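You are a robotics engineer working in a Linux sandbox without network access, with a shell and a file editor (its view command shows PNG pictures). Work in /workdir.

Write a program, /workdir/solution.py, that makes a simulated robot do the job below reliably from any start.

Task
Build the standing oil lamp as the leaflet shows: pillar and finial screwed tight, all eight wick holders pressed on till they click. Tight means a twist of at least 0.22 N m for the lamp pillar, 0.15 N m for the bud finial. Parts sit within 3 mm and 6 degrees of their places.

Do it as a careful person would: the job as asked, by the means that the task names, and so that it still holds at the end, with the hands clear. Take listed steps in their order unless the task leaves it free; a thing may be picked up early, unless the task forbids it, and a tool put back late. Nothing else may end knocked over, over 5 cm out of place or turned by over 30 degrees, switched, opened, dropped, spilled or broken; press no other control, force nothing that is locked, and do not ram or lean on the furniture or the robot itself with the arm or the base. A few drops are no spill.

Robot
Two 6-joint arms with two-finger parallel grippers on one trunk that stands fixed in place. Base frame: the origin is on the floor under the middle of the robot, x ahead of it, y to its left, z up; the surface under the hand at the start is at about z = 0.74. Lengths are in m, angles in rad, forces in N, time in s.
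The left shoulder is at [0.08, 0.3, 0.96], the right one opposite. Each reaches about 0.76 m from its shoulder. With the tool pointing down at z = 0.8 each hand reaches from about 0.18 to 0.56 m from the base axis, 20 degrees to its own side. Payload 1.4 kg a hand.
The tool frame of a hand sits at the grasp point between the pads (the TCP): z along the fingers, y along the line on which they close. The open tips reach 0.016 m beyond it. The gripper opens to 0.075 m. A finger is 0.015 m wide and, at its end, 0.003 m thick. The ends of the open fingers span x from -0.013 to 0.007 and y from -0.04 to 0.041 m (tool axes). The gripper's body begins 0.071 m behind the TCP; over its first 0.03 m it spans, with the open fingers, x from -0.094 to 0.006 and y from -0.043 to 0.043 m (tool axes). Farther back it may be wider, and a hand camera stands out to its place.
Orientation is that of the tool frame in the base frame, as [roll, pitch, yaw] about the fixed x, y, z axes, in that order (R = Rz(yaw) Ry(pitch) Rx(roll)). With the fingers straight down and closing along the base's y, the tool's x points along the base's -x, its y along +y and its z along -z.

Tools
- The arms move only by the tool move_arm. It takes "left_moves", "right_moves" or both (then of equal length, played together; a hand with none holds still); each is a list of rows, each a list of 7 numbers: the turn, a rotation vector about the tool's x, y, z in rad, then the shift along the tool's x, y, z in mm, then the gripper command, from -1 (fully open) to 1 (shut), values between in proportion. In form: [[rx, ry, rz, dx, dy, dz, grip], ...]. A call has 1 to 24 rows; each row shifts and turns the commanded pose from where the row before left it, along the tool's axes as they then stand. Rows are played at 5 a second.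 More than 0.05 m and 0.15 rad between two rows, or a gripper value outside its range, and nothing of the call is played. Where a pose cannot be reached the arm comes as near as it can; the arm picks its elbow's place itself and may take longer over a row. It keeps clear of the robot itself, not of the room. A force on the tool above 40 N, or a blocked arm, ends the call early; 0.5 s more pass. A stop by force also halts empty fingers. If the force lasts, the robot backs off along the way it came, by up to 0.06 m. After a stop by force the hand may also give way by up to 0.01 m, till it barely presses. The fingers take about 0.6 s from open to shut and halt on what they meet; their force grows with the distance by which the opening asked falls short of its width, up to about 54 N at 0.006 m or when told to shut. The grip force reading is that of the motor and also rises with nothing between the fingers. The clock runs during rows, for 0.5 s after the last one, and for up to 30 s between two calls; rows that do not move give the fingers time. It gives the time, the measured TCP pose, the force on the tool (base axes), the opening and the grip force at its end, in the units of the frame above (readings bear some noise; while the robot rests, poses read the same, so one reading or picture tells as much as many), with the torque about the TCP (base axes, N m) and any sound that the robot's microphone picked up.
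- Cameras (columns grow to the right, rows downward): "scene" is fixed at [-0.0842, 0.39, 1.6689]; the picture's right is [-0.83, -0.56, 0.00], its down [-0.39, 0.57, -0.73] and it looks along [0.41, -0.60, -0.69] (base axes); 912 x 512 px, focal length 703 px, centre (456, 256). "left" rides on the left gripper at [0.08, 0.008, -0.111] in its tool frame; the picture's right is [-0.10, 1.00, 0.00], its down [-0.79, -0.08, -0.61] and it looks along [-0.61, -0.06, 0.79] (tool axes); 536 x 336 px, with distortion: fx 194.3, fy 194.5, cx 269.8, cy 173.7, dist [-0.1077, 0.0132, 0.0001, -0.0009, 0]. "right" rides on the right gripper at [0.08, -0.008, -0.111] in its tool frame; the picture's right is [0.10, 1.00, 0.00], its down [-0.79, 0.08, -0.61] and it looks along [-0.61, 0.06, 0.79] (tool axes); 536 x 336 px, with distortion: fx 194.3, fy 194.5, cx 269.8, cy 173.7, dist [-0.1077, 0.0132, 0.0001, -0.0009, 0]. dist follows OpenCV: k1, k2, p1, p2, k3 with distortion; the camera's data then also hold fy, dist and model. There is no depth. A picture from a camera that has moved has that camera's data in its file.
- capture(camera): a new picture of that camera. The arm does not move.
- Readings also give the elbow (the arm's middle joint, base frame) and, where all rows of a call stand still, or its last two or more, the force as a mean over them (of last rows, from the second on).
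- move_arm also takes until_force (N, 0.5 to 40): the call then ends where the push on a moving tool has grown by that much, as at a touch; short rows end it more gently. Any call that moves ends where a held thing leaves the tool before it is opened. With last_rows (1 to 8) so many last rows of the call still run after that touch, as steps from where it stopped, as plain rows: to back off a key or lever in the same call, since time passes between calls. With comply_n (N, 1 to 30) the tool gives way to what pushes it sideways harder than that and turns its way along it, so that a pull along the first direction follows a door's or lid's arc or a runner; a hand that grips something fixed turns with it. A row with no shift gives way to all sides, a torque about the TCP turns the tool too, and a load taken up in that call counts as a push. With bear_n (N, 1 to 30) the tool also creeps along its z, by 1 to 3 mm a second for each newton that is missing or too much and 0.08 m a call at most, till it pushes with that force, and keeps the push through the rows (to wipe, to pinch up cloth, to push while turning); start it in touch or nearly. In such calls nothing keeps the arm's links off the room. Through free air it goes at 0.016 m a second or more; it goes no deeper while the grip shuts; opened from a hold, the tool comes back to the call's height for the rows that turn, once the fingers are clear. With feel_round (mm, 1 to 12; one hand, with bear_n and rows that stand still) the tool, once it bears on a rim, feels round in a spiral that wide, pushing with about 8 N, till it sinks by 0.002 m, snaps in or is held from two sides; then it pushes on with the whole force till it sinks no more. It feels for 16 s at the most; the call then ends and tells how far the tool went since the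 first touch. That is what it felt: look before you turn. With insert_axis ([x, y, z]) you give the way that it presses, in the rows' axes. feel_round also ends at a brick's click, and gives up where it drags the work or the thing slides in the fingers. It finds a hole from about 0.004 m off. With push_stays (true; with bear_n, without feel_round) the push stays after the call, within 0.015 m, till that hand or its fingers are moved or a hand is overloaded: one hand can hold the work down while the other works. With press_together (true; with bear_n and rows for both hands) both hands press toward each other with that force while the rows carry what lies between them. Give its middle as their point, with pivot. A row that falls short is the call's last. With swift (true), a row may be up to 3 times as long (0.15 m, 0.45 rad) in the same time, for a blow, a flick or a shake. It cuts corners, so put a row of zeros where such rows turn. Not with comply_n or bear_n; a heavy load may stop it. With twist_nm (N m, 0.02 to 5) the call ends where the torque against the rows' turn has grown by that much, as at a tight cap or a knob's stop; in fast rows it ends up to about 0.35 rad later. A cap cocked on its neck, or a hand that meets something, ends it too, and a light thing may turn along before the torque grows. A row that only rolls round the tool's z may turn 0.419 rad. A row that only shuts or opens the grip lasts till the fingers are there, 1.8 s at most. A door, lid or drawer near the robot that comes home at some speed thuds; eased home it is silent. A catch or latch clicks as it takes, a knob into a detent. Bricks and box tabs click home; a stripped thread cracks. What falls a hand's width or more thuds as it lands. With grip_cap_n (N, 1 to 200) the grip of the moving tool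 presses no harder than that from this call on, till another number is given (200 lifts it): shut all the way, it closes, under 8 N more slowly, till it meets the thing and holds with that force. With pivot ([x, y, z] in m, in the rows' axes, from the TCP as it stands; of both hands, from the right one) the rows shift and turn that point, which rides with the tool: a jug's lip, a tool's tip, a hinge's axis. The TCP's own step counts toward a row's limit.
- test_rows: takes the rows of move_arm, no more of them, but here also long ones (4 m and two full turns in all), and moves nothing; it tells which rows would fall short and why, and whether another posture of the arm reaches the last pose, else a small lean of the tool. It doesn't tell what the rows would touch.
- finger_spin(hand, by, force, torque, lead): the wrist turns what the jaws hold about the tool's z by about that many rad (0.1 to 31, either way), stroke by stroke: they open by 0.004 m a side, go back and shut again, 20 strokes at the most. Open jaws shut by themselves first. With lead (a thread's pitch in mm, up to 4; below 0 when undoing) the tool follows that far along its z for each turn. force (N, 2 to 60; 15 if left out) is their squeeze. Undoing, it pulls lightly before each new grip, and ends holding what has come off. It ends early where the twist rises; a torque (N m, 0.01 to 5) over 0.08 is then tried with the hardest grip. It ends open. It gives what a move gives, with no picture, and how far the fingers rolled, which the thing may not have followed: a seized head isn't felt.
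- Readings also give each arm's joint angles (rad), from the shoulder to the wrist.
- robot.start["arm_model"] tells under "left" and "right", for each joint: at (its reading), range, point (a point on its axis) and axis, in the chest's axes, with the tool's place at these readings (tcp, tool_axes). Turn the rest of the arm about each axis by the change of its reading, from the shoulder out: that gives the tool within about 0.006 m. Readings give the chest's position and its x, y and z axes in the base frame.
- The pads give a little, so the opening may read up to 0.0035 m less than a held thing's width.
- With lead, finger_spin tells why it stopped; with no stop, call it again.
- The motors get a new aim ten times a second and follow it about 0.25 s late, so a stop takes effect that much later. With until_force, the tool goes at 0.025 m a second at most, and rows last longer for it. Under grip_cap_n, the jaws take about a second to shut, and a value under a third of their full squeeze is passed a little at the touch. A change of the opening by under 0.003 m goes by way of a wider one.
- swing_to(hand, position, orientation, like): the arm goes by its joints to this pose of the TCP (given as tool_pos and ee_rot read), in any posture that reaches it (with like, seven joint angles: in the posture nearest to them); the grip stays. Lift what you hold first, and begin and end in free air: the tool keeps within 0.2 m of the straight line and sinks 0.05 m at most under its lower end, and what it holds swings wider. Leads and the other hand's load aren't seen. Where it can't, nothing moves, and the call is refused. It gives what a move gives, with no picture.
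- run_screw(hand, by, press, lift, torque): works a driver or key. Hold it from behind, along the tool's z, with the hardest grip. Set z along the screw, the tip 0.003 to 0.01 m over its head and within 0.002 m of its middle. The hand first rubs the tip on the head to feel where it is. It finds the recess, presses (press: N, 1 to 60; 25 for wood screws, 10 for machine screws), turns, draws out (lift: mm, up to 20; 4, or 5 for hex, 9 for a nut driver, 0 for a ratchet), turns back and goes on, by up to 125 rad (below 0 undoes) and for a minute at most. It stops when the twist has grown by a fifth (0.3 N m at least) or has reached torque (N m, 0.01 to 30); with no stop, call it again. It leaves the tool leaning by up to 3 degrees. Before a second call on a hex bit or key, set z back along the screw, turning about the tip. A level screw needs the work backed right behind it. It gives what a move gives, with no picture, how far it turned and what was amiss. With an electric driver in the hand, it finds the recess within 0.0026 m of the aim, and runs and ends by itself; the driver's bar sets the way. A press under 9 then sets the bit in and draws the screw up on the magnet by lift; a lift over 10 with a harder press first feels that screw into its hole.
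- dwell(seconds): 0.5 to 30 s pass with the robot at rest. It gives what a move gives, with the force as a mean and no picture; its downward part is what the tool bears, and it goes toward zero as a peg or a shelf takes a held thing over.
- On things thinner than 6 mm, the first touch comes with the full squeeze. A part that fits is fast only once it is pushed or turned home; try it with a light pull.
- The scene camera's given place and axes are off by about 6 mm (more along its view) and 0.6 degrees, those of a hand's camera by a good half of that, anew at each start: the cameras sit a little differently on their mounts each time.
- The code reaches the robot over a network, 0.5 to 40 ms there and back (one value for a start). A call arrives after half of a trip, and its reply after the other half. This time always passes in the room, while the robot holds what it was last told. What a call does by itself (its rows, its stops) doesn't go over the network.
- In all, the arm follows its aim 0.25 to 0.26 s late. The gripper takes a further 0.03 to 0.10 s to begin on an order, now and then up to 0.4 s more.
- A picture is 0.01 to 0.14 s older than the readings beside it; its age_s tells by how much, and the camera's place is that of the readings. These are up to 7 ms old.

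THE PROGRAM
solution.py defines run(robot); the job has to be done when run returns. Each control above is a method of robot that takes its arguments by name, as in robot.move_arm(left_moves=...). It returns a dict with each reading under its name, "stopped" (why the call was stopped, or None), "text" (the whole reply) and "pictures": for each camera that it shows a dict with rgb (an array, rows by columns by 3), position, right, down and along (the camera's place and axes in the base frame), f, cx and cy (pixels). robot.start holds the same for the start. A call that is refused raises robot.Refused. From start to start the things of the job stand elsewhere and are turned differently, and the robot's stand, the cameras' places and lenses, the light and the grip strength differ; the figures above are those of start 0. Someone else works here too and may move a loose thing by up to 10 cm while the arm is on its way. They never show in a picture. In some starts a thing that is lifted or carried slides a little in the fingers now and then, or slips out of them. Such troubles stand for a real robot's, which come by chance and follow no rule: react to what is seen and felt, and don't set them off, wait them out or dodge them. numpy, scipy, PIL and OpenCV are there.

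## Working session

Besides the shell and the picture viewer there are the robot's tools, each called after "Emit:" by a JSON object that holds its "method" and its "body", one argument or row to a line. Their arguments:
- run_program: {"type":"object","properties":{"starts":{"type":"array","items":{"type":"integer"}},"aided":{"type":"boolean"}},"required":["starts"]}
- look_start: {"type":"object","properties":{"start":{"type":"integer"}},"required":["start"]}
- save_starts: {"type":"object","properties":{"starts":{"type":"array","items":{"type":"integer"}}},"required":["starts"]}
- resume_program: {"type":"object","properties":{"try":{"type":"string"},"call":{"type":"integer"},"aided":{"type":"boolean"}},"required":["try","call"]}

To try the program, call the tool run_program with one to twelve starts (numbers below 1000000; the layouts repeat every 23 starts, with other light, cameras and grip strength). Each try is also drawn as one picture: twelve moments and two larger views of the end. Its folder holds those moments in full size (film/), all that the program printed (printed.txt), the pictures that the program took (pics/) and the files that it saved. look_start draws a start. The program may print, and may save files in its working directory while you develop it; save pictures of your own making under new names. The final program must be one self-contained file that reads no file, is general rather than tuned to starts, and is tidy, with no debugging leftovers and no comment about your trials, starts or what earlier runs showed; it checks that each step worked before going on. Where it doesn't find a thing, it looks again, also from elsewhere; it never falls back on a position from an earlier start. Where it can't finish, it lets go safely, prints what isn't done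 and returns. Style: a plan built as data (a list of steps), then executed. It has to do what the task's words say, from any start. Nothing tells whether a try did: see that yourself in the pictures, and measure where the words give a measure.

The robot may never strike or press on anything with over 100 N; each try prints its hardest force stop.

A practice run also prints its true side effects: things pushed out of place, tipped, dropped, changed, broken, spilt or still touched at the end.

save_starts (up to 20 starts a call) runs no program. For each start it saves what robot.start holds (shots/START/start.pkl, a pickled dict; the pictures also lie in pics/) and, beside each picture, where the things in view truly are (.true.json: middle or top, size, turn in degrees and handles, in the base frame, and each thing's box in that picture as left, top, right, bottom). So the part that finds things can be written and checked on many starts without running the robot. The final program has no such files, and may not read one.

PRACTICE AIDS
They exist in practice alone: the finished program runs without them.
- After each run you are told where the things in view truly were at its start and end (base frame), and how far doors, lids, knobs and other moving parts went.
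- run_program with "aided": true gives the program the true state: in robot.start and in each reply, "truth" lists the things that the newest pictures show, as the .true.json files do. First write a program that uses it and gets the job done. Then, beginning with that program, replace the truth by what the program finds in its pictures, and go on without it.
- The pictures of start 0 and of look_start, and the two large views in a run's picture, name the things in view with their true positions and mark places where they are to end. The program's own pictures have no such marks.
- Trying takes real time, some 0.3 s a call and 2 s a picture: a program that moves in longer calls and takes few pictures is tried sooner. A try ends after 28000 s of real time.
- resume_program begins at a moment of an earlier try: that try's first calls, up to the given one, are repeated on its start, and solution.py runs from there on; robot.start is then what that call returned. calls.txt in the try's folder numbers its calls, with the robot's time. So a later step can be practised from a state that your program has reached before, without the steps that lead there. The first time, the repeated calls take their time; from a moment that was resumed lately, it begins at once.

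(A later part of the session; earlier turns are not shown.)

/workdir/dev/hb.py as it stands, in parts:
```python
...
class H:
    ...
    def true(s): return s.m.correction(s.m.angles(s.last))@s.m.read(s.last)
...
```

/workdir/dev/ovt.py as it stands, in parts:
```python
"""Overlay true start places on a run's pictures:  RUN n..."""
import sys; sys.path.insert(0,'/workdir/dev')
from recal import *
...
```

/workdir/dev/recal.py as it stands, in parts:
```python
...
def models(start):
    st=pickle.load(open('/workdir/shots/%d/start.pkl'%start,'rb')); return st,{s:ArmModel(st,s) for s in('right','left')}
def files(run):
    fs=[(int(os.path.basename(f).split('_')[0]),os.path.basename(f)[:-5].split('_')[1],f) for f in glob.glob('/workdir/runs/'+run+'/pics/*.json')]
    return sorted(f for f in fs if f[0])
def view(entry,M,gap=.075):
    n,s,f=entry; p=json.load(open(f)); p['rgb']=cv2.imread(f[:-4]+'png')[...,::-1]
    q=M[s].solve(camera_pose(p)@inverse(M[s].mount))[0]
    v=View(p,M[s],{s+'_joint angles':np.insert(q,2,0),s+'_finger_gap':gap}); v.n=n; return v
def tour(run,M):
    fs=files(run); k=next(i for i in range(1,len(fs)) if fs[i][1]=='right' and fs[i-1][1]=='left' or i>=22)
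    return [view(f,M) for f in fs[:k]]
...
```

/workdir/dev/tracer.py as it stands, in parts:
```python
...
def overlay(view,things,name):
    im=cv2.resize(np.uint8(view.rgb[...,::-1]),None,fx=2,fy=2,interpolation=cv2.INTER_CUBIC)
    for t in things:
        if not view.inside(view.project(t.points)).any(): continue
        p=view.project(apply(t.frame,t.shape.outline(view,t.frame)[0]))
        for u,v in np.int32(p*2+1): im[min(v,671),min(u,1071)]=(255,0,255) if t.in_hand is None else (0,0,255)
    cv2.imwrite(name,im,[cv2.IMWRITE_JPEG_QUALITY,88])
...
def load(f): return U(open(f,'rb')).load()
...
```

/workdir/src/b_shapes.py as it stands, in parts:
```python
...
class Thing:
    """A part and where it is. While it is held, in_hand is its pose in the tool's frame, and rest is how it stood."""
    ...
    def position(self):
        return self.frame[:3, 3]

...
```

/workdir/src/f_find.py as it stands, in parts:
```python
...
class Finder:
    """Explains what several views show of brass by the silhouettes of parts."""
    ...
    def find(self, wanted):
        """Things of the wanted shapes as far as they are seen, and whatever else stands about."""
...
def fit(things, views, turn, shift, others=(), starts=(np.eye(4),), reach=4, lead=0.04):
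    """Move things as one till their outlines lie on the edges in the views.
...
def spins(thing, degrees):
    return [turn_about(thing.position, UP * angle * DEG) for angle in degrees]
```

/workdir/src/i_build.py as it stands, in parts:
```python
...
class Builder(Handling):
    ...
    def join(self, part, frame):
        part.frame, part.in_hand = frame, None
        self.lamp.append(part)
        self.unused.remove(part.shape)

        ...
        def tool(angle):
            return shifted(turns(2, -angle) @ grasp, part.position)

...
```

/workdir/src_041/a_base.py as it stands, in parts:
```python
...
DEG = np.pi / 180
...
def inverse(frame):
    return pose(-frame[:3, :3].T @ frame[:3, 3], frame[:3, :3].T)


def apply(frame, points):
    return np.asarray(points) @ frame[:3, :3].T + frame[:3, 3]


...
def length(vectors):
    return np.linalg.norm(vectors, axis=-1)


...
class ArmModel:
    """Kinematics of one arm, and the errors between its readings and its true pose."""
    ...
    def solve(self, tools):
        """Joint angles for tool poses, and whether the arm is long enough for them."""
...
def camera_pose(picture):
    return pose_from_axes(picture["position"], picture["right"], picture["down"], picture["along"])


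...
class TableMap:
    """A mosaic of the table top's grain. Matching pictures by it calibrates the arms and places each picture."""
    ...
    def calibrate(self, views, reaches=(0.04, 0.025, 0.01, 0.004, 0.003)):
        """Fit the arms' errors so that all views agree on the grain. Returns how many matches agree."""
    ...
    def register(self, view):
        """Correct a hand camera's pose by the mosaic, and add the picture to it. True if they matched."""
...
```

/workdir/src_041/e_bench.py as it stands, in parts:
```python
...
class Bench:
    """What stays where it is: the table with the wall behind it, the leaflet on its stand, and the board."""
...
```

```bash
cd /workdir; python3 - <<'E'
import json,glob,os,sys
sys.path.insert(0,'src')
from a_base import *
import pickle
st=pickle.load(open('shots/0/start.pkl','rb')); M={s:ArmModel(st,s) for s in('left','right')}
np.set_printoptions(precision=0,suppress=True,linewidth=200)
for run,lo,hi in (('041_start241',420,700),('041_start239',0,0),('041_start243',0,0)):
    L=[l.split() for l in open('runs/%s/calls.txt'%run)]
    caps=[int(l[0]) for l in L if l[3]=='capture']; T={int(l[0]):float(l[1]) for l in L}
    fs=sorted([f for f in glob.glob('runs/%s/pics/*.json'%run) if not os.path.basename(f).startswith('000')],key=lambda f:int(os.path.basename(f).split('_')[0]))
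    print(run,len(caps),len(fs))
    out=[]
    for c,f in zip(caps,fs):
        n,s=os.path.basename(f)[:-5].split('_')
        t=camera_pose(json.load(open(f)))@inverse(M[s].mount); q=M[s].solve(t)[0]/DEG
        if lo<=c<=hi or (hi==0 and q[2]<48 and t[2,3]<0.83): out.append('call %d pic %s%s %.0fs %d,%d,%d t%.0f q%s'%(c,n,s[0],T[c],*(t[:3,3]*1e3),np.arccos(-t[2,2])/DEG,q))
    print('\n'.join(out))
E
```

```text
041_start241 201 201
call 436 pic 475r 535s 518,-154,890 t19 q[17. 41. 70. 50. 91.  7.]
call 441 pic 481r 544s 295,43,819 t8 q[ 59.  35.  95.  44.  85. -80.]
call 445 pic 485r 549s 324,-3,816 t46 q[ 36.  27. 116.  19.  46. -69.]
call 451 pic 491r 562s 262,-355,1004 t6 q[-10. -10. 108.  77.  89. -30.]
call 454 pic 494r 566s 203,-480,1019 t23 q[-53. -20. 112.  65.  86.  -8.]
call 457 pic 497r 569s 248,-467,955 t8 q[-47.  -5. 114.  63.  92.  42.]
call 460 pic 501r 574s 321,-398,1052 t31 q[-20. -15. 104.  61.  94.  13.]
call 464 pic 505r 578s 341,-329,955 t11 q[-10.  -1. 111.  62.  96.  64.]
call 467 pic 508r 581s 270,-264,1018 t19 q[  8. -20. 112.  71.  96.  32.]
call 470 pic 511r 585s 351,-200,978 t25 q[ 16.  -5. 110.  52.  79. -27.]
call 474 pic 515r 589s 288,-75,1012 t33 q[ 45. -10. 109.  48.  95.  13.]
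call 477 pic 518r 592s 296,-124,1027 t19 q[ 37.  -2.  96.  73. 103.  58.]
call 480 pic 521r 596s 325,-181,948 t7 q[21. 20. 90. 77. 88. 11.]
call 484 pic 525r 600s 183,-445,1017 t20 q[-50. -26. 116.  70.  90.   0.]
call 487 pic 529l 605s 242,369,1001 t1 q[-13. -10. 109.  81.  90. -35.]
call 490 pic 532l 609s 183,475,1012 t18 q[-54. -19. 113.  69.  88. -11.]
call 493 pic 535l 612s 226,465,950 t5 q[-49.  -4. 114.  66.  94.  39.]
call 497 pic 539l 617s 299,412,1041 t26 q[-23. -14. 104.  65.  96.   9.]
call 500 pic 542l 621s 319,346,949 t8 q[-13.  -0. 111.  66.  98.  59.]
call 504 pic 546l 625s 253,285,1011 t14 q[  5. -19. 112.  74.  97.  27.]
call 507 pic 549l 629s 344,227,969 t21 q[ 13.  -4. 110.  56.  79. -32.]
call 510 pic 552l 632s 291,107,1002 t28 q[ 41. -10. 110.  52.  95.   8.]
call 513 pic 555l 636s 291,158,1021 t16 q[ 32.  -2.  96.  76. 103.  52.]
call 517 pic 560l 640s 317,208,950 t12 q[18. 21. 90. 81. 89.  6.]
call 520 pic 563l 645s 184,448,1017 t20 q[-50. -25. 115.  70.  90.   0.]
call 524 pic 567r 668s 412,51,816 t7 q[38. 55. 62. 58. 85. 83.]
call 527 pic 571r 673s 355,88,810 t44 q[ 63.  51.  74.  50. 134.  93.]
call 533 pic 577r 681s 397,75,802 t6 q[43. 54. 67. 53. 90. 93.]
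call 545 pic 589r 692s 393,77,798 t6 q[43. 54. 67. 53. 89. 93.]
call 548 pic 592r 697s 524,-158,899 t5 q[11. 45. 60. 70. 89. 97.]
call 555 pic 599r 703s 532,-155,898 t6 q[12. 46. 60. 68. 89. 98.]
call 579 pic 624r 726s 531,-152,901 t6 q[12. 46. 60. 69. 89. 97.]
call 625 pic 671r 770s 533,-153,899 t7 q[12. 46. 60. 68. 89. 98.]
call 629 pic 675r 775s 363,-436,871 t45 q[-10.   9. 126.  31. 133.  80.]
call 633 pic 679r 780s 328,-440,878 t59 q[-18. -18. 164. -23. 112.  20.]
call 641 pic 688r 790s 357,-476,860 t31 q[-31.   6. 130.  13.  91.   6.]
call 656 pic 703r 804s 356,-475,857 t30 q[-31.   6. 130.  14.  91.   7.]
call 660 pic 707r 810s 520,-156,958 t29 q[17. 30. 74. 48. 92.  6.]
call 669 pic 716r 818s 523,-154,958 t30 q[17. 29. 75. 45. 92.  6.]
call 686 pic 734r 834s 524,-147,960 t31 q[18. 29. 75. 45. 92.  7.]
041_start239 279 279
call 231 pic 263r 371s 629,-24,824 t54 q[ 34.  69.  43.  29. 132.  42.]
call 238 pic 270r 380s 664,-38,805 t47 q[25. 69. 46. 18. 98. 10.]
call 253 pic 286r 404s 655,-42,787 t44 q[25. 71. 46. 20. 98. 10.]
call 1104 pic 1163l 1529s 396,-56,813 t3 q[44. 67. 38. 73. 93. 41.]
call 1240 pic 1301r 1706s 743,-240,796 t55 q[ 6. 73. 47.  6. 96.  6.]
call 1529 pic 1594r 2107s 749,-256,829 t55 q[  0.  75.  35.  17.  74. -10.]
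call 1623 pic 1689r 2236s 749,-256,827 t55 q[  1.  75.  35.  17.  74. -10.]
call 1626 pic 1692r 2239s 748,-256,823 t55 q[  1.  75.  35.  17.  74. -10.]
041_start243 267 267
call 93 pic 112r 158s 644,-38,798 t42 q[24. 69. 46. 24. 90.  3.]
call 111 pic 133r 186s 638,-37,786 t40 q[24. 71. 44. 26. 89.  3.]
call 970 pic 1029l 1323s 425,-137,819 t27 q[ 49.  62.  48.  44.  82. -19.]
call 1582 pic 1651r 2226s 713,-132,797 t55 q[ 20.  77.  37.  18. 119.  26.]
call 1586 pic 1655r 2232s 743,-149,799 t58 q[12. 76. 42.  5. 91.  3.]
call 1687 pic 1757r 2376s 710,-115,815 t55 q[ 22.  78.  30.  23. 121.  28.]
call 1691 pic 1761r 2380s 742,-158,792 t55 q[ 9. 82. 28. 16. 74. -9.]
call 1783 pic 1854r 2506s 710,-113,814 t55 q[ 22.  79.  27.  25. 121.  28.]
call 1787 pic 1858r 2511s 722,-190,806 t54 q[  3.  80.  27.  26.  59. -23.]
call 1868 pic 1940r 2628s 735,-157,790 t55 q[ 9. 78. 36. 12. 74. -9.]
call 1872 pic 1944r 2632s 703,-113,813 t55 q[ 22.  74.  39.  19. 120.  27.]
call 1875 pic 1947r 2634s 705,-111,818 t55 q[ 22.  74.  38.  19. 120.  27.]
call 1879 pic 1951r 2638s 733,-158,789 t55 q[ 9. 78. 38. 11. 74. -9.]
call 1882 pic 1954r 2641s 733,-156,790 t55 q[ 9. 78. 38. 11. 74. -9.]
call 1886 pic 1958r 2645s 700,-110,810 t55 q[ 22.  73.  41.  18. 120.  27.]
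call 1969 pic 2042r 2768s 712,-115,814 t55 q[ 21.  79.  28.  25. 121.  28.]
```

```bash
cd /workdir; cat > dev/calls.py <<'E'
"""RUN lo hi: captures with call numbers and read poses"""
import json,glob,os,sys,pickle
sys.path.insert(0,'/workdir/src')
from a_base import *
st=pickle.load(open('shots/0/start.pkl','rb')); M={s:ArmModel(st,s) for s in('left','right')}
np.set_printoptions(precision=0,suppress=True,linewidth=200)
run,lo,hi=sys.argv[1],int(sys.argv[2]),int(sys.argv[3])
L=[l.split() for l in open('runs/%s/calls.txt'%run)]
caps=[int(l[0]) for l in L if l[3]=='capture']; T={int(l[0]):float(l[1]) for l in L}
fs=sorted([f for f in glob.glob('runs/%s/pics/*.json'%run) if not os.path.basename(f).startswith('000')],key=lambda f:int(os.path.basename(f).split('_')[0]))
for c,f in zip(caps,fs):
    n,s=os.path.basename(f)[:-5].split('_')
    if s=='scene': continue
    t=camera_pose(json.load(open(f)))@inverse(M[s].mount); q=M[s].solve(t)[0]/DEG
    if lo<=c<=hi: print('call %d pic %s%s %.0fs %d,%d,%d t%.0f q%s'%(c,n,s[0],T[c],*(t[:3,3]*1e3),np.arccos(-t[2,2])/DEG,q))
if len(sys.argv)>4: print(' '.join('%s:%s%s'%(l[0],l[1],'c' if l[3]=='capture' else '' if len(l)<5 else '['+' '.join(l[4:])+']') for l in L if lo<=int(l[0])<=hi))
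E
python3 dev/calls.py 041_start241 686 790 x; python3 dev/calls.py 041_start239 1225 1290 x;  python3 dev/calls.py 041_start243 1575 1625 x
```

```text
call 686 pic 734r 834s 524,-147,960 t31 q[18. 29. 75. 45. 92.  7.]
call 710 pic 758r 863s 513,-154,971 t29 q[ 21.  30.  71.  63. 115.  95.]
call 721 pic 770r 884s 248,-349,969 t9 q[ -9. -17. 121.  70.  85. -48.]
call 724 pic 773r 887s 200,-497,985 t26 q[-59. -19. 120.  57.  76. -30.]
call 727 pic 776r 891s 249,-472,921 t12 q[-45.  -4. 122.  51.  92.  26.]
call 730 pic 779r 895s 315,-387,1018 t35 q[-22. -22. 118.  50.  85.  -4.]
call 733 pic 782r 898s 325,-306,920 t15 q[ -4.  -6. 123.  50.  98.  52.]
call 736 pic 785r 901s 242,-245,984 t22 q[ 16. -29. 125.  63.  95.  22.]
call 740 pic 789r 908s 313,-166,943 t28 q[ 23. -10. 123.  44.  73. -37.]
call 743 pic 792r 910s 223,-42,976 t36 q[ 58. -16. 124.  36.  93.   8.]
call 746 pic 795r 914s 241,-90,992 t23 q[ 51.  -9. 110.  62. 105.  54.]
call 749 pic 798r 917s 282,-147,912 t3 q[ 33.  14. 105.  64.  89.   5.]
call 752 pic 802r 924s 135,-465,1005 t20 q[-66. -28. 119.  69.  85. -16.]
call 757 pic 807l 932s 279,349,981 t5 q[ -7.  -7. 110.  73.  87. -47.]
call 762 pic 812l 938s 226,479,992 t22 q[-48. -16. 116.  60.  83. -22.]
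call 767 pic 817l 945s 271,459,929 t9 q[-39.   1. 114.  58.  95.  31.]
call 773 pic 823l 952s 341,387,1021 t30 q[-17. -13. 109.  54.  91.  -2.]
call 778 pic 828l 959s 353,311,930 t13 q[ -3.   5. 110.  58. 100.  51.]
call 783 pic 833l 965s 278,253,992 t19 q[ 14. -17. 116.  64.  97.  18.]
call 789 pic 840l 973s 358,176,950 t25 q[ 19.   2. 110.  50.  73. -43.]
686:833.9c 687:835.3 688:836.3 689:837.3 690:838.2 691:839.1 692:840.1 693:841.0 694:841.9 695:842.9 696:843.8 697:844.7 698:845.6 699:846.6 700:847.5 701:848.4 702:849.4 703:850.5 704:855.9 705:857.4 706:859.3 707:860.4 708:862.5 709:863.2 710:863.2c 711:865.9 712:866.6 713:868.4 714:872.9 715:874.8 716:875.9 717:877.7 718:881.6 719:882.9 720:883.6 721:883.7c 722:886.7 723:887.4 724:887.4c 725:890.0 726:890.8 727:890.8c 728:893.8 729:894.5 730:894.6c 731:897.2 732:898.0 733:898.0c 734:900.6 735:901.3 736:901.3c 737:903.0 738:906.7 739:907.4 740:907.5c 741:909.8 742:910.5 743:910.5c 744:913.3 745:914.0 746:914.0c 747:916.7 748:917.4 749:917.4c 750:922.8 751:923.5 752:923.5c 753:925.5 754:926.7 755:931.0 756:931.8 757:931.8c 758:933.8 759:934.9 760:937.7 761:938.4 762:938.4c 763:940.4 764:941.5 765:944.1 766:944.8 767:944.8c 768:946.8 769:947.9 770:951.1 771:951.8 772:952.5 773:952.5c 774:954.6 775:955.7 776:958.2 777:959.0 778:959.0c 779:961.0 780:962.1 781:964.5 782:965.2 783:965.2c 784:967.3 785:968.4 786:971.6 787:972.3 788:973.0 789:973.0c 790:975.1
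call 1227 pic 1287l 1682s 525,101,964 t34 q[23. 31. 72. 44. 89. -2.]
call 1233 pic 1294r 1696s 721,-259,831 t55 q[ -2.  70.  44.  18.  60. -22.]
call 1236 pic 1297r 1700s 723,-220,831 t55 q[ 12.  70.  42.  18. 119.  25.]
call 1240 pic 1301r 1706s 743,-240,796 t55 q[ 6. 73. 47.  6. 96.  6.]
call 1258 pic 1319r 1738s 277,-336,979 t5 q[ -5.  -8. 111.  73.  86. -44.]
call 1262 pic 1323r 1743s 230,-468,993 t22 q[-47. -18. 117.  60.  82. -20.]
call 1265 pic 1326r 1746s 275,-446,930 t8 q[-37.   0. 115.  58.  94.  33.]
call 1268 pic 1329r 1750s 340,-371,1020 t30 q[-15. -14. 110.  54.  90.   1.]
call 1272 pic 1333r 1754s 351,-294,929 t12 q[ -1.   4. 111.  57.  99.  54.]
call 1275 pic 1336r 1758s 271,-239,990 t18 q[ 16. -19. 117.  64.  95.  21.]
call 1278 pic 1339r 1762s 347,-162,949 t25 q[ 21.   1. 111.  50.  72. -40.]
call 1281 pic 1342r 1765s 267,-44,981 t32 q[ 50.  -7. 114.  41.  88.   1.]
call 1284 pic 1345r 1769s 278,-93,1000 t19 q[ 44.  -1. 100.  66. 103.  46.]
call 1287 pic 1348r 1772s 314,-147,930 t7 q[30. 23. 90. 74. 89.  1.]
call 1290 pic 1352r 1777s 183,-447,1017 t20 q[-50. -25. 115.  70.  90.  -0.]
1225:1681.5 1226:1682.2 1227:1682.2c 1228:1684.7 1229:1689.4 1230:1694.8 1231:1695.5 1232:1696.2 1233:1696.3c 1234:1699.7 1235:1700.4 1236:1700.4c 1237:1702.8 1238:1704.8 1239:1705.5 1240:1705.5c 1241:1707.4 1242:1709.2 1243:1710.9 1244:1712.6 1245:1714.4 1246:1716.1 1247:1717.8 1248:1719.6 1249:1721.1 1250:1722.5 1251:1723.6 1252:1725.2 1253:1730.6 1254:1732.1 1255:1736.5 1256:1737.6 1257:1738.4 1258:1738.4c 1259:1741.3 1260:1742.0 1261:1742.8 1262:1742.8c 1263:1745.4 1264:1746.2 1265:1746.2c 1266:1749.6 1267:1750.3 1268:1750.3c 1269:1753.0 1270:1753.8 1271:1754.5 1272:1754.5c 1273:1757.1 1274:1757.8 1275:1757.8c 1276:1761.2 1277:1761.9 1278:1762.0c 1279:1764.2 1280:1765.0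 1281:1765.0c 1282:1767.8 1283:1768.5 1284:1768.6c 1285:1771.2 1286:1771.9 1287:1771.9c 1288:1776.5 1289:1777.3 1290:1777.3c
call 1578 pic 1647r 2221s 713,-166,795 t55 q[ 8. 69. 55.  4. 74. -9.]
call 1582 pic 1651r 2226s 713,-132,797 t55 q[ 20.  77.  37.  18. 119.  26.]
call 1586 pic 1655r 2232s 743,-149,799 t58 q[12. 76. 42.  5. 91.  3.]
call 1607 pic 1676r 2269s 314,-311,961 t9 q[  0.  -2. 110.  67.  82. -54.]
call 1610 pic 1679r 2272s 276,-466,973 t26 q[-42. -12. 117.  53.  76. -29.]
call 1613 pic 1682r 2276s 323,-434,910 t12 q[-28.   6. 114.  50.  95.  26.]
call 1616 pic 1685r 2280s 381,-341,1000 t34 q[-10.  -9. 112.  44.  83.  -8.]
call 1619 pic 1688r 2283s 383,-255,910 t16 q[  8.   9. 109.  49. 101.  46.]
call 1623 pic 1692r 2287s 295,-201,972 t22 q[ 23. -14. 119.  54.  94.  12.]
1575:2219.6 1576:2220.7 1577:2221.4 1578:2221.4c 1579:2224.0 1580:2224.7 1581:2225.5 1582:2225.5c 1583:2228.2 1584:2230.8 1585:2231.5 1586:2231.6c 1587:2233.5 1588:2235.2 1589:2237.0 1590:2238.7 1591:2240.4 1592:2242.2 1593:2243.9 1594:2245.6 1595:2247.3 1596:2249.1 1597:2250.4 1598:2251.5 1599:2252.7 1600:2253.6 1601:2255.2 1602:2260.5 1603:2262.5 1604:2266.8 1605:2268.0 1606:2268.7 1607:2268.7c 1608:2271.6 1609:2272.3 1610:2272.4c 1611:2275.0 1612:2275.7 1613:2275.7c 1614:2279.0 1615:2279.7 1616:2279.8c 1617:2282.3 1618:2283.0 1619:2283.0c 1620:2285.5 1621:2286.2 1622:2287.0 1623:2287.0c 1624:2290.3 1625:2291.1
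```

```bash
cd /workdir; cat dev/recal.py; sed -n 350,474p src/a_base.py; cat src/f_find.py | sed -n 1,80p
```

```text
"""Replay a run's calibration from its pictures."""
import sys,glob,json,os,pickle,time; sys.path.insert(0,'/workdir/src')
from i_build import *
np.set_printoptions(precision=1,suppress=True,linewidth=200)
def models(start):
    st=pickle.load(open('/workdir/shots/%d/start.pkl'%start,'rb')); return st,{s:ArmModel(st,s) for s in('right','left')}
def files(run):
    fs=[(int(os.path.basename(f).split('_')[0]),os.path.basename(f)[:-5].split('_')[1],f) for f in glob.glob('/workdir/runs/'+run+'/pics/*.json')]
    return sorted(f for f in fs if f[0])
def view(entry,M,gap=.075):
    n,s,f=entry; p=json.load(open(f)); p['rgb']=cv2.imread(f[:-4]+'png')[...,::-1]
    q=M[s].solve(camera_pose(p)@inverse(M[s].mount))[0]
    v=View(p,M[s],{s+'_joint angles':np.insert(q,2,0),s+'_finger_gap':gap}); v.n=n; return v
def tour(run,M):
    fs=files(run); k=next(i for i in range(1,len(fs)) if fs[i][1]=='right' and fs[i-1][1]=='left' or i>=22)
    return [view(f,M) for f in fs[:k]]
if __name__=='__main__':
    run=sys.argv[1]; st,M=models(int(run.split('start')[1])); V=tour(run,M); T=TableMap()
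    out=[]
    for reach in (0.04, 0.025, 0.01, 0.004, 0.003):
        L=T._link(V,reach); a=T._adjust(V,L,reach)
        out.append('%d/%d'%(a,sum(len(l[4]) for l in L)))
    per=np.zeros(len(V),int); kinds={}
    for i,j,a,b,s in L:
        ok=np.sum(length(T.ground(V[i],a)[0]-T.ground(V[j],b)[0])<MM); per[i]+=ok; per[j]+=ok
        k=V[i].arm.side[0]+V[j].arm.side[0]; kinds[k]=kinds.get(k,0)+int(ok)
    print(run,len(V),out,kinds,per)
    for s in M: print('  ',s,M[s].errors[:9]/DEG,M[s].errors[9:12]/MM,M[s].errors[18:20]/DEG,M[s].errors[20:]/MM)
    pickle.dump({s:M[s].errors for s in M},open('/tmp/err_%s.pkl'%run,'wb'))
        return np.concatenate([xy, np.full(xy.shape[:-1] + (1,), TABLE_Z)], -1)

    @classmethod
    def grain(cls, view):
        """The view's band-passed table grain seen from straight above, and the weight of each cell."""
        coarse = cls.points(np.moveaxis(np.mgrid[1.5:cls.SHAPE[0]:4, 1.5:cls.SHAPE[1]:4], 0, -1))
        pixels = cv2.resize(view.project(coarse).astype(np.float32), cls.SHAPE[::-1])
        distance = length(coarse - view.eye)
        sharp = np.clip(1.25 - distance ** 1.5 / np.sqrt(view.eye[2] - TABLE_Z) / view.focal[0] / (3.2 * MM), 0, 1)
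        clear = cv2.erode(view.table.astype(np.uint8), np.ones((7, 7)), borderValue=0).astype(np.float32)
        weight = (cv2.remap(clear, pixels, None, cv2.INTER_LINEAR) > 0.99) * cv2.resize(
            sharp.astype(np.float32), cls.SHAPE[::-1])
        mask = (weight > 0).astype(np.float32)
        shade = cv2.remap(blur(np.log(view.rgb.sum(2) + 9), 0.5), pixels, None, cv2.INTER_LINEAR) * mask
        fine, broad = (blur(shade, sigma) / (blur(mask, sigma) + 1e-6) for sigma in (1.0, 3.2))
        return np.clip(fine - broad, -0.015, 0.015) * mask, weight

    @classmethod
    def match(cls, first, second, reach):
        """Table points in the first grain picture, the same in the second, and how sure each pair is."""
        (a, mask_a), (b, mask_b) = [np.float32([image, weight > 0]) for image, weight in (first, second)]
        half, steps = cls.HALF_PATCH, int(np.ceil(reach / cls.CELL)) + 1
        edge = half + steps
        cover = cv2.blur(mask_a * mask_b, (2 * half + 1,) * 2)[edge:-edge:cls.STRIDE, edge:-edge:cls.STRIDE]
        found = []
        for i, j in np.argwhere(cover > 0.4) * cls.STRIDE + edge:
            patch = np.s_[i - half:i + half + 1, j - half:j + half + 1]
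            window = np.s_[i - edge:i + edge + 1, j - edge:j + edge + 1]
            cross, own, other, area = (cv2.matchTemplate(big, small, cv2.TM_CCORR) for big, small in (
                (b[window], a[patch]), (mask_b[window], a[patch] ** 2),
                (b[window] ** 2, mask_a[patch]), (mask_b[window], mask_a[patch])))
            score = cross / np.sqrt(np.maximum(own * other, 1e-10)) * (area > 0.25 * a[patch].size)
            sure = score * np.sqrt(np.maximum(area, 0) / a[patch].size)
            u, v = np.unravel_index(sure.argmax(), sure.shape)
            if sure[u, v] < 0.33 or not (0 < u < 2 * steps and 0 < v < 2 * steps):
                continue
            fine = [np.clip((low - high) / (2 * min(low + high - 2 * top, -1e-6)), -1, 1)
                    for low, top, high in (score[u - 1:u + 2, v], score[u, v - 1:v + 2])]
            middle = np.argwhere(mask_a[patch] * mask_b[patch] > 0).mean(0) + (i - half, j - half)
            found.append([*middle, *(middle + (u - steps, v - steps) + fine), sure[u, v]])
        found = np.array(found).reshape(-1, 5)
        return cls.points(found[:, :2]), cls.points(found[:, 2:4]), found[:, 4]

    @staticmethod
    def ground(view, local):
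        """Where rays (as points in the camera's frame) meet the table, and how that moves with the camera's twist."""
        rays = local @ view.camera[:3, :3].T
        points = view.eye + rays * ((TABLE_Z - view.eye[2]) / rays[:, 2:])
        slide = np.zeros((len(rays), 2, 3))
        slide[:, 0, 0] = slide[:, 1, 1] = 1
        slide[:, :, 2] = -rays[:, :2] / rays[:, 2:]
        return points[:, :2], np.concatenate([np.cross(points[:, None], slide), slide], 2)

    def calibrate(self, views, reaches=(0.04, 0.025, 0.01, 0.004, 0.003)):
        """Fit the arms' errors so that all views agree on the grain. Returns how many matches agree."""
        for reach in reaches:
            agreeing = self._adjust(views, self._link(views, reach), reach)
        self.total[:], self.weight[:] = 0, 0
        for view in views:
            self.add(self.grain(view))
        return agreeing

    def _link(self, views, reach):
        grains = [(np.float16(image), weight > 0) for image, weight in map(self.grain, views)]
        seen, links = [mask[::8, ::8] for _, mask in grains], []
        for i, view in enumerate(views):
            shared = [np.sum(seen[i] & seen[j]) for j in range(i)]
            for j in set(np.argsort(shared)[-4:]) | set(range(max(i - 2, 0), i)):
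                a, b, sure = self.match(grains[i], grains[j], reach)
                if len(sure) >= 4:
                    links.append((i, j, apply(inverse(view.camera), a), apply(inverse(views[j].camera), b), sure))
        return links

    def _adjust(self, views, links, reach):
        arms = list({view.arm.side: view.arm for view in views}.values())
        count = len(ArmModel.PRIOR)
        spread = np.r_[np.tile(ArmModel.SPREAD, len(arms)), np.tile(ArmModel.JITTER, len(views))]
        agreeing = 0
        for scale in np.geomspace(reach / 2, max(reach / 16, 0.5 * MM), 10):
            twists = np.zeros((len(views), 6, len(spread)))
            for i, view in enumerate(views):
                first, own = count * arms.index(view.arm), count * len(arms) + 6 * i
                twists[i, :, first:first + count], twists[i, :, own:own + 6] = view.arm.twists(view.q, view.camera)
            offset = np.concatenate([arm.errors - arm.PRIOR for arm in arms] + [view.slack for view in views])
            normal, pull, agreeing = np.diag(spread ** -2), offset / spread ** 2, 0
            for i, j, a, b, sure in links:
                (here, move_a), (there, move_b) = self.ground(views[i], a), self.ground(views[j], b)
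                miss = length(here - there)
                weight = np.repeat(sure ** 2 / (1 + (miss / scale) ** 2) ** 2 / (1.5 * scale) ** 2, 2)
                move, both = np.concatenate([move_a, -move_b], 2).reshape(-1, 12), np.vstack([twists[i], twists[j]])
                normal += both.T @ ((move.T * weight) @ move) @ both
                pull += both.T @ ((move.T * weight) @ (here - there).ravel())
                agreeing += np.sum(miss < MM)
            step = -np.linalg.solve(normal, pull)
            for k, arm in enumerate(arms):
                arm.errors = arm.errors + step[count * k:count * (k + 1)]
            for view, change in zip(views, step[count * len(arms):].reshape(-1, 6)):
                view.slack = view.slack + change
                view.place()
        return agreeing

    def add(self, grain):
        self.total += grain[0] * grain[1] ** 2
        self.weight += grain[1] ** 2

    def register(self, view):
        """Correct a hand camera's pose by the mosaic, and add the picture to it. True if they matched."""
        mosaic = (self.total / (self.weight + 1e-6), self.weight)
        a, b, sure = self.match(self.grain(view), mosaic, 5 * MM)
        local, spread, miss = apply(inverse(view.camera), a), 1.5 * ArmModel.JITTER, np.zeros(0)
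        for scale in np.geomspace(3 * MM, 0.5 * MM, 8) if len(sure) >= 6 else ():
            here, move = self.ground(view, local)
            miss = length(here - b[:, :2])
            weight = np.repeat(sure ** 2 / (1 + (miss / scale) ** 2) ** 2 / scale ** 2, 2)
            move = move.reshape(-1, 6) @ view.arm.twists(view.q, view.camera)[1]
            view.slack = view.slack - np.linalg.solve(
                (move.T * weight) @ move + np.diag(spread ** -2),
                (move.T * weight) @ (here - b[:, :2]).ravel() + view.slack / spread ** 2)
            view.place()
        if np.sum(miss < MM) < 6:
            view.slack = np.zeros(6)
            view.place()
            return False
        self.add(self.grain(view))
        return True
from e_bench import *
from scipy.linalg import block_diag
from scipy.optimize import linear_sum_assignment


# ---------------------------------------------------------------- finding the parts

UNSEEN = 0.3


class Finder:
    """Explains what several views show of brass by the silhouettes of parts."""

    def __init__(self, bench, views):
        self.bench, self.views = bench, views
        self.evidence = [bench.evidence(view) for view in views]

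    def explain(self, thing):
        """Take a known thing out of the evidence."""
        for view, evidence in zip(self.views, self.evidence):
            if view.inside(view.project(thing.points)).any():
                covered = thing.shape.paint(view, thing.frame, np.zeros(2), view.table.shape[::-1])
                evidence[grown(covered, 2)[..., None] & (evidence > 0)] = 0

    def spots(self):
        """Radii and middles of the lumps that no view sees through, the widest first. The board may hide a part."""
        places, found = Overhead.everywhere(), []
        on_board = inset(self.bench.board, Bench.BOARD, places)
        for layer, (floor, where) in enumerate([(0.0, on_board < 0), (Bench.BOARD_HEIGHT, on_board > -0.004)]):
            masks = [(evidence[..., layer] > 0, evidence[..., layer] < 0) for evidence in self.evidence]
            full, empty = Overhead.votes(self.views, masks, floor + 0.009)
            solid = full > 2.5 * empty + 0.5
            solid |= grown(solid, 3) & (empty < 0.5) & (on_board > -0.012)
            solid &= where & (self.bench.open_top(places) > -0.02)
            depth = blur(np.float32(ndimage.distance_transform_edt(solid)), 1) * Overhead.CELL
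            for cell in np.argwhere((depth == ndimage.maximum_filter(depth, 7)) & (depth > 3.2 * MM)):
                found.append((depth[tuple(cell)], Overhead.points(cell, floor)))
        return sorted(found, key=lambda spot: -spot[0])

    def filled(self, point):
        """Whether all views show a part at a point."""
        return all(sample(evidence, view.project(point)).max() > 0 for view, evidence in zip(self.views, self.evidence))

    def best_views(self, point, count=8):
        told = [np.mean(abs(sample(evidence, view.project(point + grid_of(0.012, 0.006))))) / length(view.eye - point)
                for view, evidence in zip(self.views, self.evidence)]
        return [k for k in np.argsort(told)[::-1][:count] if told[k] > 0]

    def score(self, shape, frame, chosen, shifts=np.zeros((1, 3))):
        """For shifts of a part: the area that it explains less what it wrongly covers, and that as a share."""
        points = apply(frame, shape.skin)
        middle, cell = points.mean(0), max(shape.radius / 6, 2.5 * MM)
        gain, told, total = np.zeros(len(shifts)), np.zeros(len(shifts)), 1e-9
        for k in chosen:
            view = self.views[k]
            distance = length(middle - view.eye)
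            across = (points - view.eye) @ np.linalg.svd((middle - view.eye)[None])[2][1:].T
            across *= (distance / length(points - view.eye))[:, None]
            kept = np.unique(np.floor(across / cell) @ (1, 4096), return_index=True)[1]
            moves = view.project(middle + shifts) - view.project(middle)
            values = sample(self.evidence[k], view.project(points[kept]) + moves[:, None])
            values = np.where(points[kept, 2] < TABLE_Z + Bench.BOARD_HEIGHT, values[..., 0], values[..., 1])
            gain += np.sum(values, 1) * cell ** 2 / distance
            told += np.sum(abs(values), 1) * cell ** 2 / distance
            total += len(kept) * cell ** 2 / distance
        return gain, gain / np.maximum(told, 0.4 * total)

    def match(self, shape, frames, chosen, reach):
        """The best of some poses, each shifted over the table: its gain, its share and the pose."""
        def best(frame, reach, step):
            shifts = grid_of(reach, step)
            gain, share = self.score(shape, frame, chosen, shifts)
            return gain.max(), share[gain.argmax()], shifted(frame, shifts[gain.argmax()])

        frame = max((best(frame, reach, reach / 3) for frame in frames), key=lambda found: found[0])[2]
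        return best(frame, reach / 3, reach / 12)

    def guesses(self, radius, point):
        """The parts and rests that best explain a lump of this radius here, by area and outline, the best first."""
        chosen, found = self.best_views(point + 0.01 * UP), []
```

```bash
cd /workdir; export OMP_NUM_THREADS=1; cat > dev/far2.py <<'E'
import sys; sys.path.insert(0,'/workdir/dev')
from recal import *
import tracer
run,shape,nums,key=sys.argv[1],eval(sys.argv[2]),eval(sys.argv[3]),sys.argv[4]
start=int(run.split('start')[1]); st,M=models(start if os.path.exists('shots/%d'%start) else start%23)
V=tour(run,M); T=TableMap(); print(T.calibrate(V)); 
F={f[0]:f for f in files(run)}
W=[view(F[n],M) for n in nums]
for w in W: print(w.n,T.register(w),w.slack/DEG*10,'eye',w.eye*1e3,'tool',w.tool[:3,3]*1e3)
bench=Bench(V); loose,_=Finder(bench,V).find([*SHAPES,*[HOLDER]*7])
t=max((t for t in loose if t.shape is shape),key=lambda t:t.position[0]); print('survey',t.position*1e3)
others=[x for x in loose if x is not t and length(x.position-t.position)<.2]
angles=range(0,120,8) if shape.beaks else [0]
print(fit([t],W[:-1],0.1*UP*(shape.beaks>0),(5*MM,5*MM,.3*MM),others,spins(t,angles),6),'inspect',t.position*1e3,'in tool',apply(inverse(W[-1].tool),t.position+UP*.03)*1e3)
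for w in W: tracer.overlay(w,[t],'view/f%d.jpg'%w.n)
for w in W:
    u=Thing(shape,t.frame); print(w.n,fit([u],[w],0.1*UP*(shape.beaks>0),np.full(3,8*MM),others,reach=5),'free',(u.position-t.position)*1e3)
u=Thing(shape,t.frame); print(fit([u],W[-1:],0.1*UP*(shape.beaks>0),np.full(3,.7*MM),others),'hover',(u.position-t.position)*1e3)
tracer.overlay(W[-1],[u],'view/fh.jpg')
ims=[cv2.imread('view/f%s.jpg'%n) for n in [w.n for w in W]+['h']]
ims=[i[130:500,250:830] for i in ims][-4:]
cv2.imwrite('view/%s.png'%key,np.vstack([np.hstack(ims[:2]),np.hstack(ims[2:])]))
E
ls shots | tr '\n' ' '; (python3 dev/far2.py 041_start239 THREE_DISH "[1294,1297,1301]" a > /tmp/a.txt 2>&1 & python3 dev/far2.py 041_start243 HOLDER "[1647,1651,1655]" b > /tmp/b.txt 2>&1; wait); cat /tmp/a.txt /tmp/b.txt
```

```text
0 1 10 11 12 13 14 15 16 17 18 19 2 20 21 22 235 238 239 240 241 243 3 32 36 4 43 5 55 6 7 78 8 9 3190
1294 False [0. 0. 0. 0. 0. 0.] eye [ 609.2 -352.4  825.3] tool [ 718.7 -266.1  822.7]
1297 False [0. 0. 0. 0. 0. 0.] eye [ 590.  -180.5  824.7] tool [ 720.3 -230.1  822.9]
1301 False [0. 0. 0. 0. 0. 0.] eye [ 600.7 -253.5  790.5] tool [ 740.  -249.3  787. ]
survey [ 758.2 -247.2  740. ]
0.40090514647463654 inspect [ 754.1 -247.9  739.6] in tool [ 5.6  2.2 21.7]
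1294 0.7404284687819679 free [ 9.1  3.4 -4.6]
1297 0.47135656530982334 free [-1.1 -0.3 -0.7]
1301 0.6218356534337439 free [ 4.1  0.8 -3.9]
0.4814758255096346 hover [-0.3  0.2 -2.3]
3043
1647 False [0. 0. 0. 0. 0. 0.] eye [ 584.8 -231.7  792.1] tool [ 706.7 -163.8  788.3]
1651 False [0. 0. 0. 0. 0. 0.] eye [570.7 -94.2 793.8] tool [ 705.2 -131.3  791.2]
1655 False [0. 0. 0. 0. 0. 0.] eye [ 600.9 -178.9  788.4] tool [ 736.8 -146.9  791.5]
survey [ 748. -144.  740.]
0.7575465499393237 inspect [ 753.3 -141.5  739.6] in tool [ 8.5  1.9 26.6]
1647 0.7854787763235206 free [ 1.3  0.6 -0.9]
1651 0.820773772234456 free [ 2.1 -0.5 -1.7]
1655 0.8070820922078765 free [-0.4  0.9 -1.6]
0.7797693229572581 hover [-0.6  0.9 -1.3]
```

View /workdir/view/a.png

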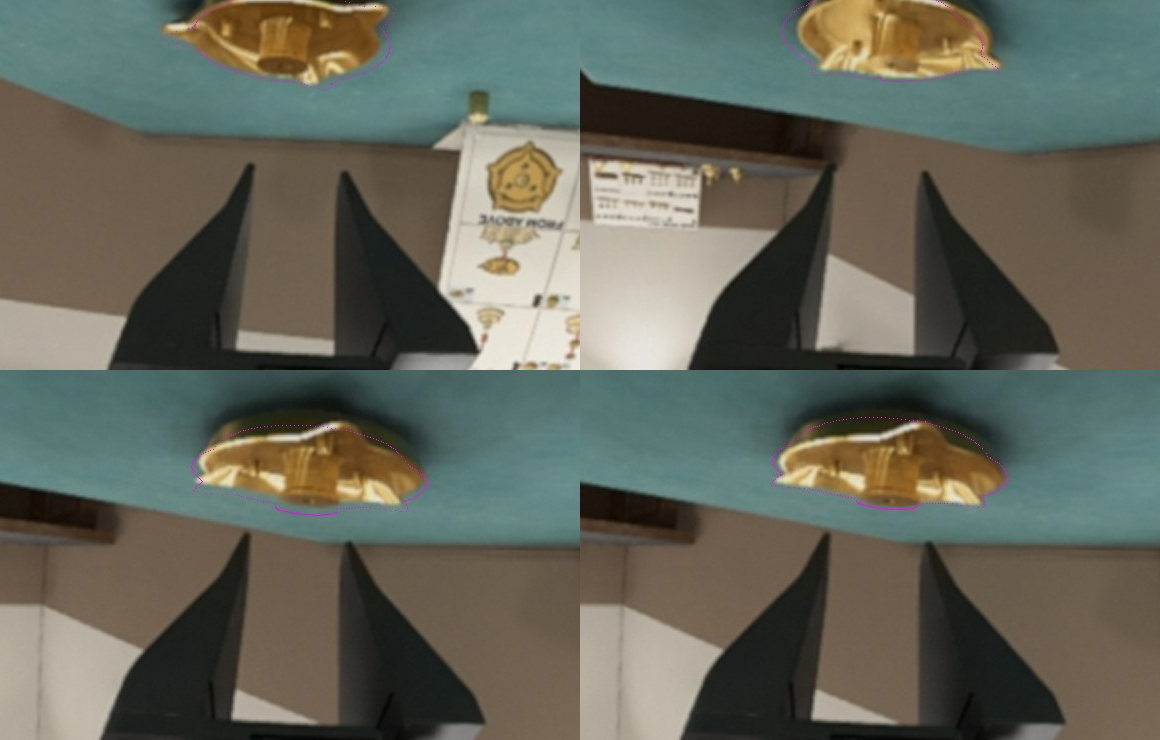

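View /workdir/view/b.png

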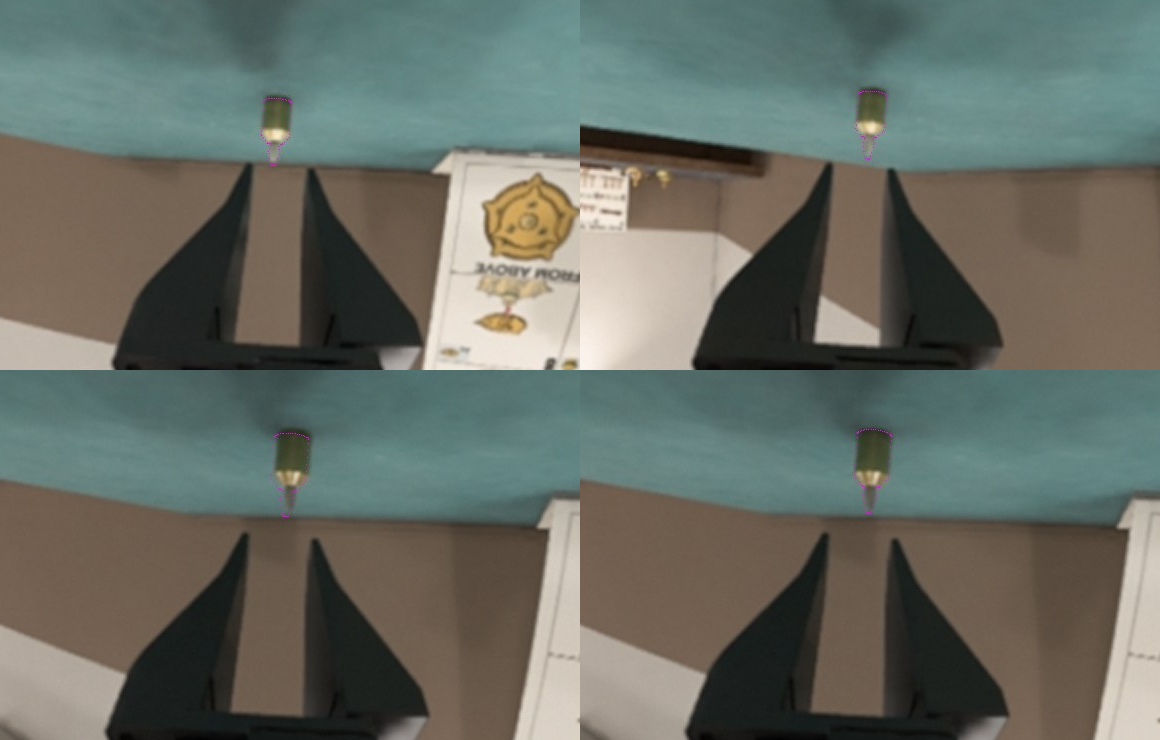

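```bash
cd /workdir; python3 - <<'E'
import json
for s in (239,243):
    d=json.load(open('shots/%d/pics/000_scene.true.json'%s))
    d=d if isinstance(d,list) else d['things']
    for t in d:
        c=t.get('centre') or t.get('middle')
        if c and (c[0]>.68 or 'foot' in t['name']): print(s,t['name'],c)
E
grep -n "three-b\|foot" runs/043_start239/log.txt | head -5; tail -32 runs/043_start239/log.txt | cut -c1-220; tail -28 runs/043_start243/log.txt | cut -c1-220
```

```text
239 oil lamp foot [0.567, 0.052, 0.797]
239 three-beaked oil dish [0.76, -0.235, 0.751]
239 wick holder [0.747, -0.08, 0.755]
243 oil lamp foot [0.557, 0.076, 0.797]
243 three-beaked oil dish [0.71, -0.225, 0.751]
243 wick holder [0.76, -0.146, 0.755]
1:   0    0 ===== 0 find the foot
49:  70  148 inspect(L foot@[565.  42. 740.]/0)
54:  77  169  fit foot@[564.8  42.1 739.7]/0 1 [v74 v77] share 0.88 d [-0.2  0.1 -0.3] r [-0.  0.  0.]
  74  167  look(L) -> v74 slack[ 1.   0.   0.1  0.2 -0.8 -0.3]
  75  168  travel(. T[543.7  35.1 887.2]/t45) -> None miss [-0.6 -1.6  0.6  4.5 -1.4 10.9]
  77  169  look(L) -> v77 slack[-0.3  0.1  0.2  0.3  0.1 -0.1]
  77  169  fit foot@[564.8  42.1 739.7]/0 1 [v74 v77] share 0.88 d [-0.2  0.1 -0.3] r [-0.  0.  0.]
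  77  170 thing three-@[ 757.8 -246.   740. ]/60
  77  170 next_move([three-@[ 757.8 -246.   740. ]/60] [R L] .) -> Move(brush R three-@[ 757.8 -246.   740. ]/60 c18.7 tilt56) 
  77  170 inspect(R three-@[ 757.8 -246.   740. ]/60)
  79  174  travel(. T[ 188.5  449.1 1018.3]/t21) -> None miss [ 0.3 -0.4  0.1  0.9  2.9  3.1]
  81  178  travel(. T[ 720.3 -239.   832.1]/t55) -> None miss [ 0.1 -2.  -0.3  4.9 -0.9 10.8]
  84  180  look(R) -> v84 slack[0. 0. 0. 0. 0. 0.]
  85  181  travel(. T[ 726.3 -267.6  832.1]/t55) -> None miss [ 0.4 -1.   0.7  2.2  1.4  8.8]
  88  183  look(R) -> v88 slack[0. 0. 0. 0. 0. 0.]
  88  183  fit three-@[ 755.  -245.4  739.4]/57 1 [v84 v88] share 0.56 d [-2.7  0.6 -0.6] r [ 0.   0.  -3.4]
  88  183 next_move([three-@[ 755.  -245.4  739.4]/57] [R] .) -> Move(final R three-@[ 755.  -245.4  739.4]/57 c9.5 tilt50) 
  88  183 grasp [-4.6  5.1 21.3] 0.0254
  88  183 pick(Move(final R three-@[ 755.  -245.4  739.4]/57 c9.5 tilt50))
  92  187   settle(T[ 725.3 -248.2  797.6]/t50 0.002) -> None miss [-0.  -0.2 -0.3  0.8 -0.6  1. ]
  93  189  travel(. T[ 748.2 -246.4  790.7]/t50) -> None miss [-0.2  0.8 -0.3 -3.4  0.4 -6.2]
  95  190  look(R) -> v95 slack[0. 0. 0. 0. 0. 0.]
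  95  190  fit three-@[ 755.3 -245.8  739. ]/57 1 [v95] share 0.59 d [ 0.2 -0.4 -0.4] r [0.  0.  0.2]
 102  196  settle(T[ 748.4 -246.9  784.3]/t50 0.0015) -> None miss [-0.  -0.1 -0.1  2.5  0.6  4. ]
 108  202   press(3.4) -> None [ 756.1 -237.1  777. ] F[-0.2, -0.2, 0.8]
 111  205  lower(T[ 748.4 -246.9  760.3]/t50 0) -> 0.005411 miss [ 0.   0.9  0.  -2.8 -1.3 -5.4] F[1.4, 0.2, 0.2] 
 112  207  settle(T[ 748.4 -246.9  760.3]/t50 0.0015) -> None miss [-0.1 -0.2 -0.2  0.6  0.4  1.5]
 114  207  look(R) -> v114 slack[0. 0. 0. 0. 0. 0.]
 115  208  pre 114 T[ 747.7 -247.2  758.7]/t50 [ 4.  86.3 22.9 19.3 85.  -2.4] [('three', [0.76, -0.235, 0.751]), ('wick ', [0.747, -0.08, 0.755])]
 116  210  shut(0.0254) -> None gap 22.6
 118  211  look(R) -> v118 slack[0. 0. 0. 0. 0. 0.]
 119  212  post 118 T[ 746.5 -247.3  757.2]/t49 [ 4.  86.2 23.1 19.4 85.  -2.4] [('three', [0.76, -0.235, 0.751]), ('wick ', [0.747, -0.08, 0.755])]
 122  215  look(R) -> v122 slack[0. 0. 0. 0. 0. 0.]
 122  215  fit three-@[ 747.7 -245.8  758.1]/57 1 [v122] share 0.45 d [ 0.1  0.1 -3.3] r [-0.   0.2  0.2]
 122  215  fit three-@[ 747.4 -245.8  758.8]/56 1 [v122] share 0.50 d [0.1 0.  0.6] r [-0.   0.  -1.3]
  79  170  look(L) -> v79 slack[-0.7  0.   0.   0.1  0.8 -0.6]
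  79  170  fit foot@[546.7  75.  740. ]/0 1 [v76 v79] share 0.90 d [-1.  -0.3  0. ] r [-0.  0.  0.]
  79  171 thing wick h@[ 749.5 -144.   740. ]/0
  79  172 next_move([wick h@[ 749.5 -144.   740. ]/0] [R L] .) -> Move(relay R wick h@[ 749.5 -144.   740. ]/0 c10.2 tilt58) 
  79  172 inspect(R wick h@[ 749.5 -144.   740. ]/0)
  80  176  travel(. T[ 180.7  441.5 1013.3]/t19) -> None miss [ 0.4 -0.4 -0.3  1.2 -1.2  0.8]
  82  180  travel(. T[ 712.5 -163.5  801.5]/t55) -> None miss [ 0.6 -2.   0.3  5.3  1.4 12.7]
  84  182  look(R) -> v84 slack[0. 0. 0. 0. 0. 0.]
  85  183  travel(. T[ 657.5 -115.4  871.7]/t45) -> None miss [ 0.3 -1.2 -0.5  2.6  0.3  8.8]
  88  185  look(R) -> v88 slack[0. 0. 0. 0. 0. 0.]
  88  185  fit wick h@[ 754.  -141.4  739.8]/0 1 [v84 v88] share 0.68 d [ 4.5  2.6 -0.2] r [ 0. -0.  0.]
  88  187 next_move([wick h@[ 754.  -141.4  739.8]/0] [R] .) -> Move(relay R wick h@[ 754.  -141.4  739.8]/0 c10.7 tilt58) 
  88  187 grasp [-7.5 -1.6 33.8] 0.005
  88  187 pick(Move(relay R wick h@[ 754.  -141.4  739.8]/0 c10.7 tilt58))
  93  193   settle(T[ 730.  -146.8  820.5]/t58 0.002) -> None miss [ 0.2 -0.2  0.2  0.1 -0.3  1.8]
  94  195  travel(. T[ 746.6 -143.   803.6]/t58) -> None miss [ 0.   0.8  0.2 -2.7 -0.5 -6.1]
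  96  196  look(R) -> v96 slack[0. 0. 0. 0. 0. 0.]
  96  196  fit wick h@[ 752.8 -139.3  737.7]/0 1 [v96] share 0.80 d [-1.2  2.1 -2. ] r [0. 0. 0.]
  97  197  settle(T[ 745.3 -140.9  795.5]/t58 0.0015) -> None miss [ 0.3 -0.2  0.  -0.2 -0.7 -0.5]
 104  205  lower(T[ 745.3 -140.9  771.5]/t58 0) -> 0.00404 miss [ 0.   0.9  0.  -2.8 -1.3 -4. ] F[0.2, 0.1, 1.7] 
 111  211  settle(T[ 745.3 -140.9  771.5]/t58 0.001) -> None miss [ 0.2 -0.1  0.   0.4  0.6  0.3]
 113  212  look(R) -> v113 slack[0. 0. 0. 0. 0. 0.]
 114  213  pre 113 T[ 745.1 -141.5  771.3]/t58 [12.7 80.6 37.6  2.2 90.8  2.9] [('three', [0.71, -0.225, 0.751]), ('wick ', [0.76, -0.146, 0.755])]
 115  214  shut(0.005) -> None gap 3.3
 117  215  look(R) -> v117 slack[0. 0. 0. 0. 0. 0.]
 118  216  post 117 T[ 745.8 -142.1  772.8]/t58 [12.7 80.8 36.7  3.  90.9  2.9] [('three', [0.71, -0.225, 0.751]), ('wick ', [0.759, -0.146, 0.756])]
 121  220  look(R) -> v121 slack[0. 0. 0. 0. 0. 0.]
 121  220  fit wick h@[ 752.3 -140.1  763.8]/-0 1 [v121] share 0.45 d [-0.1  0.4  0.1] r [ 0.  0. -0.]
```

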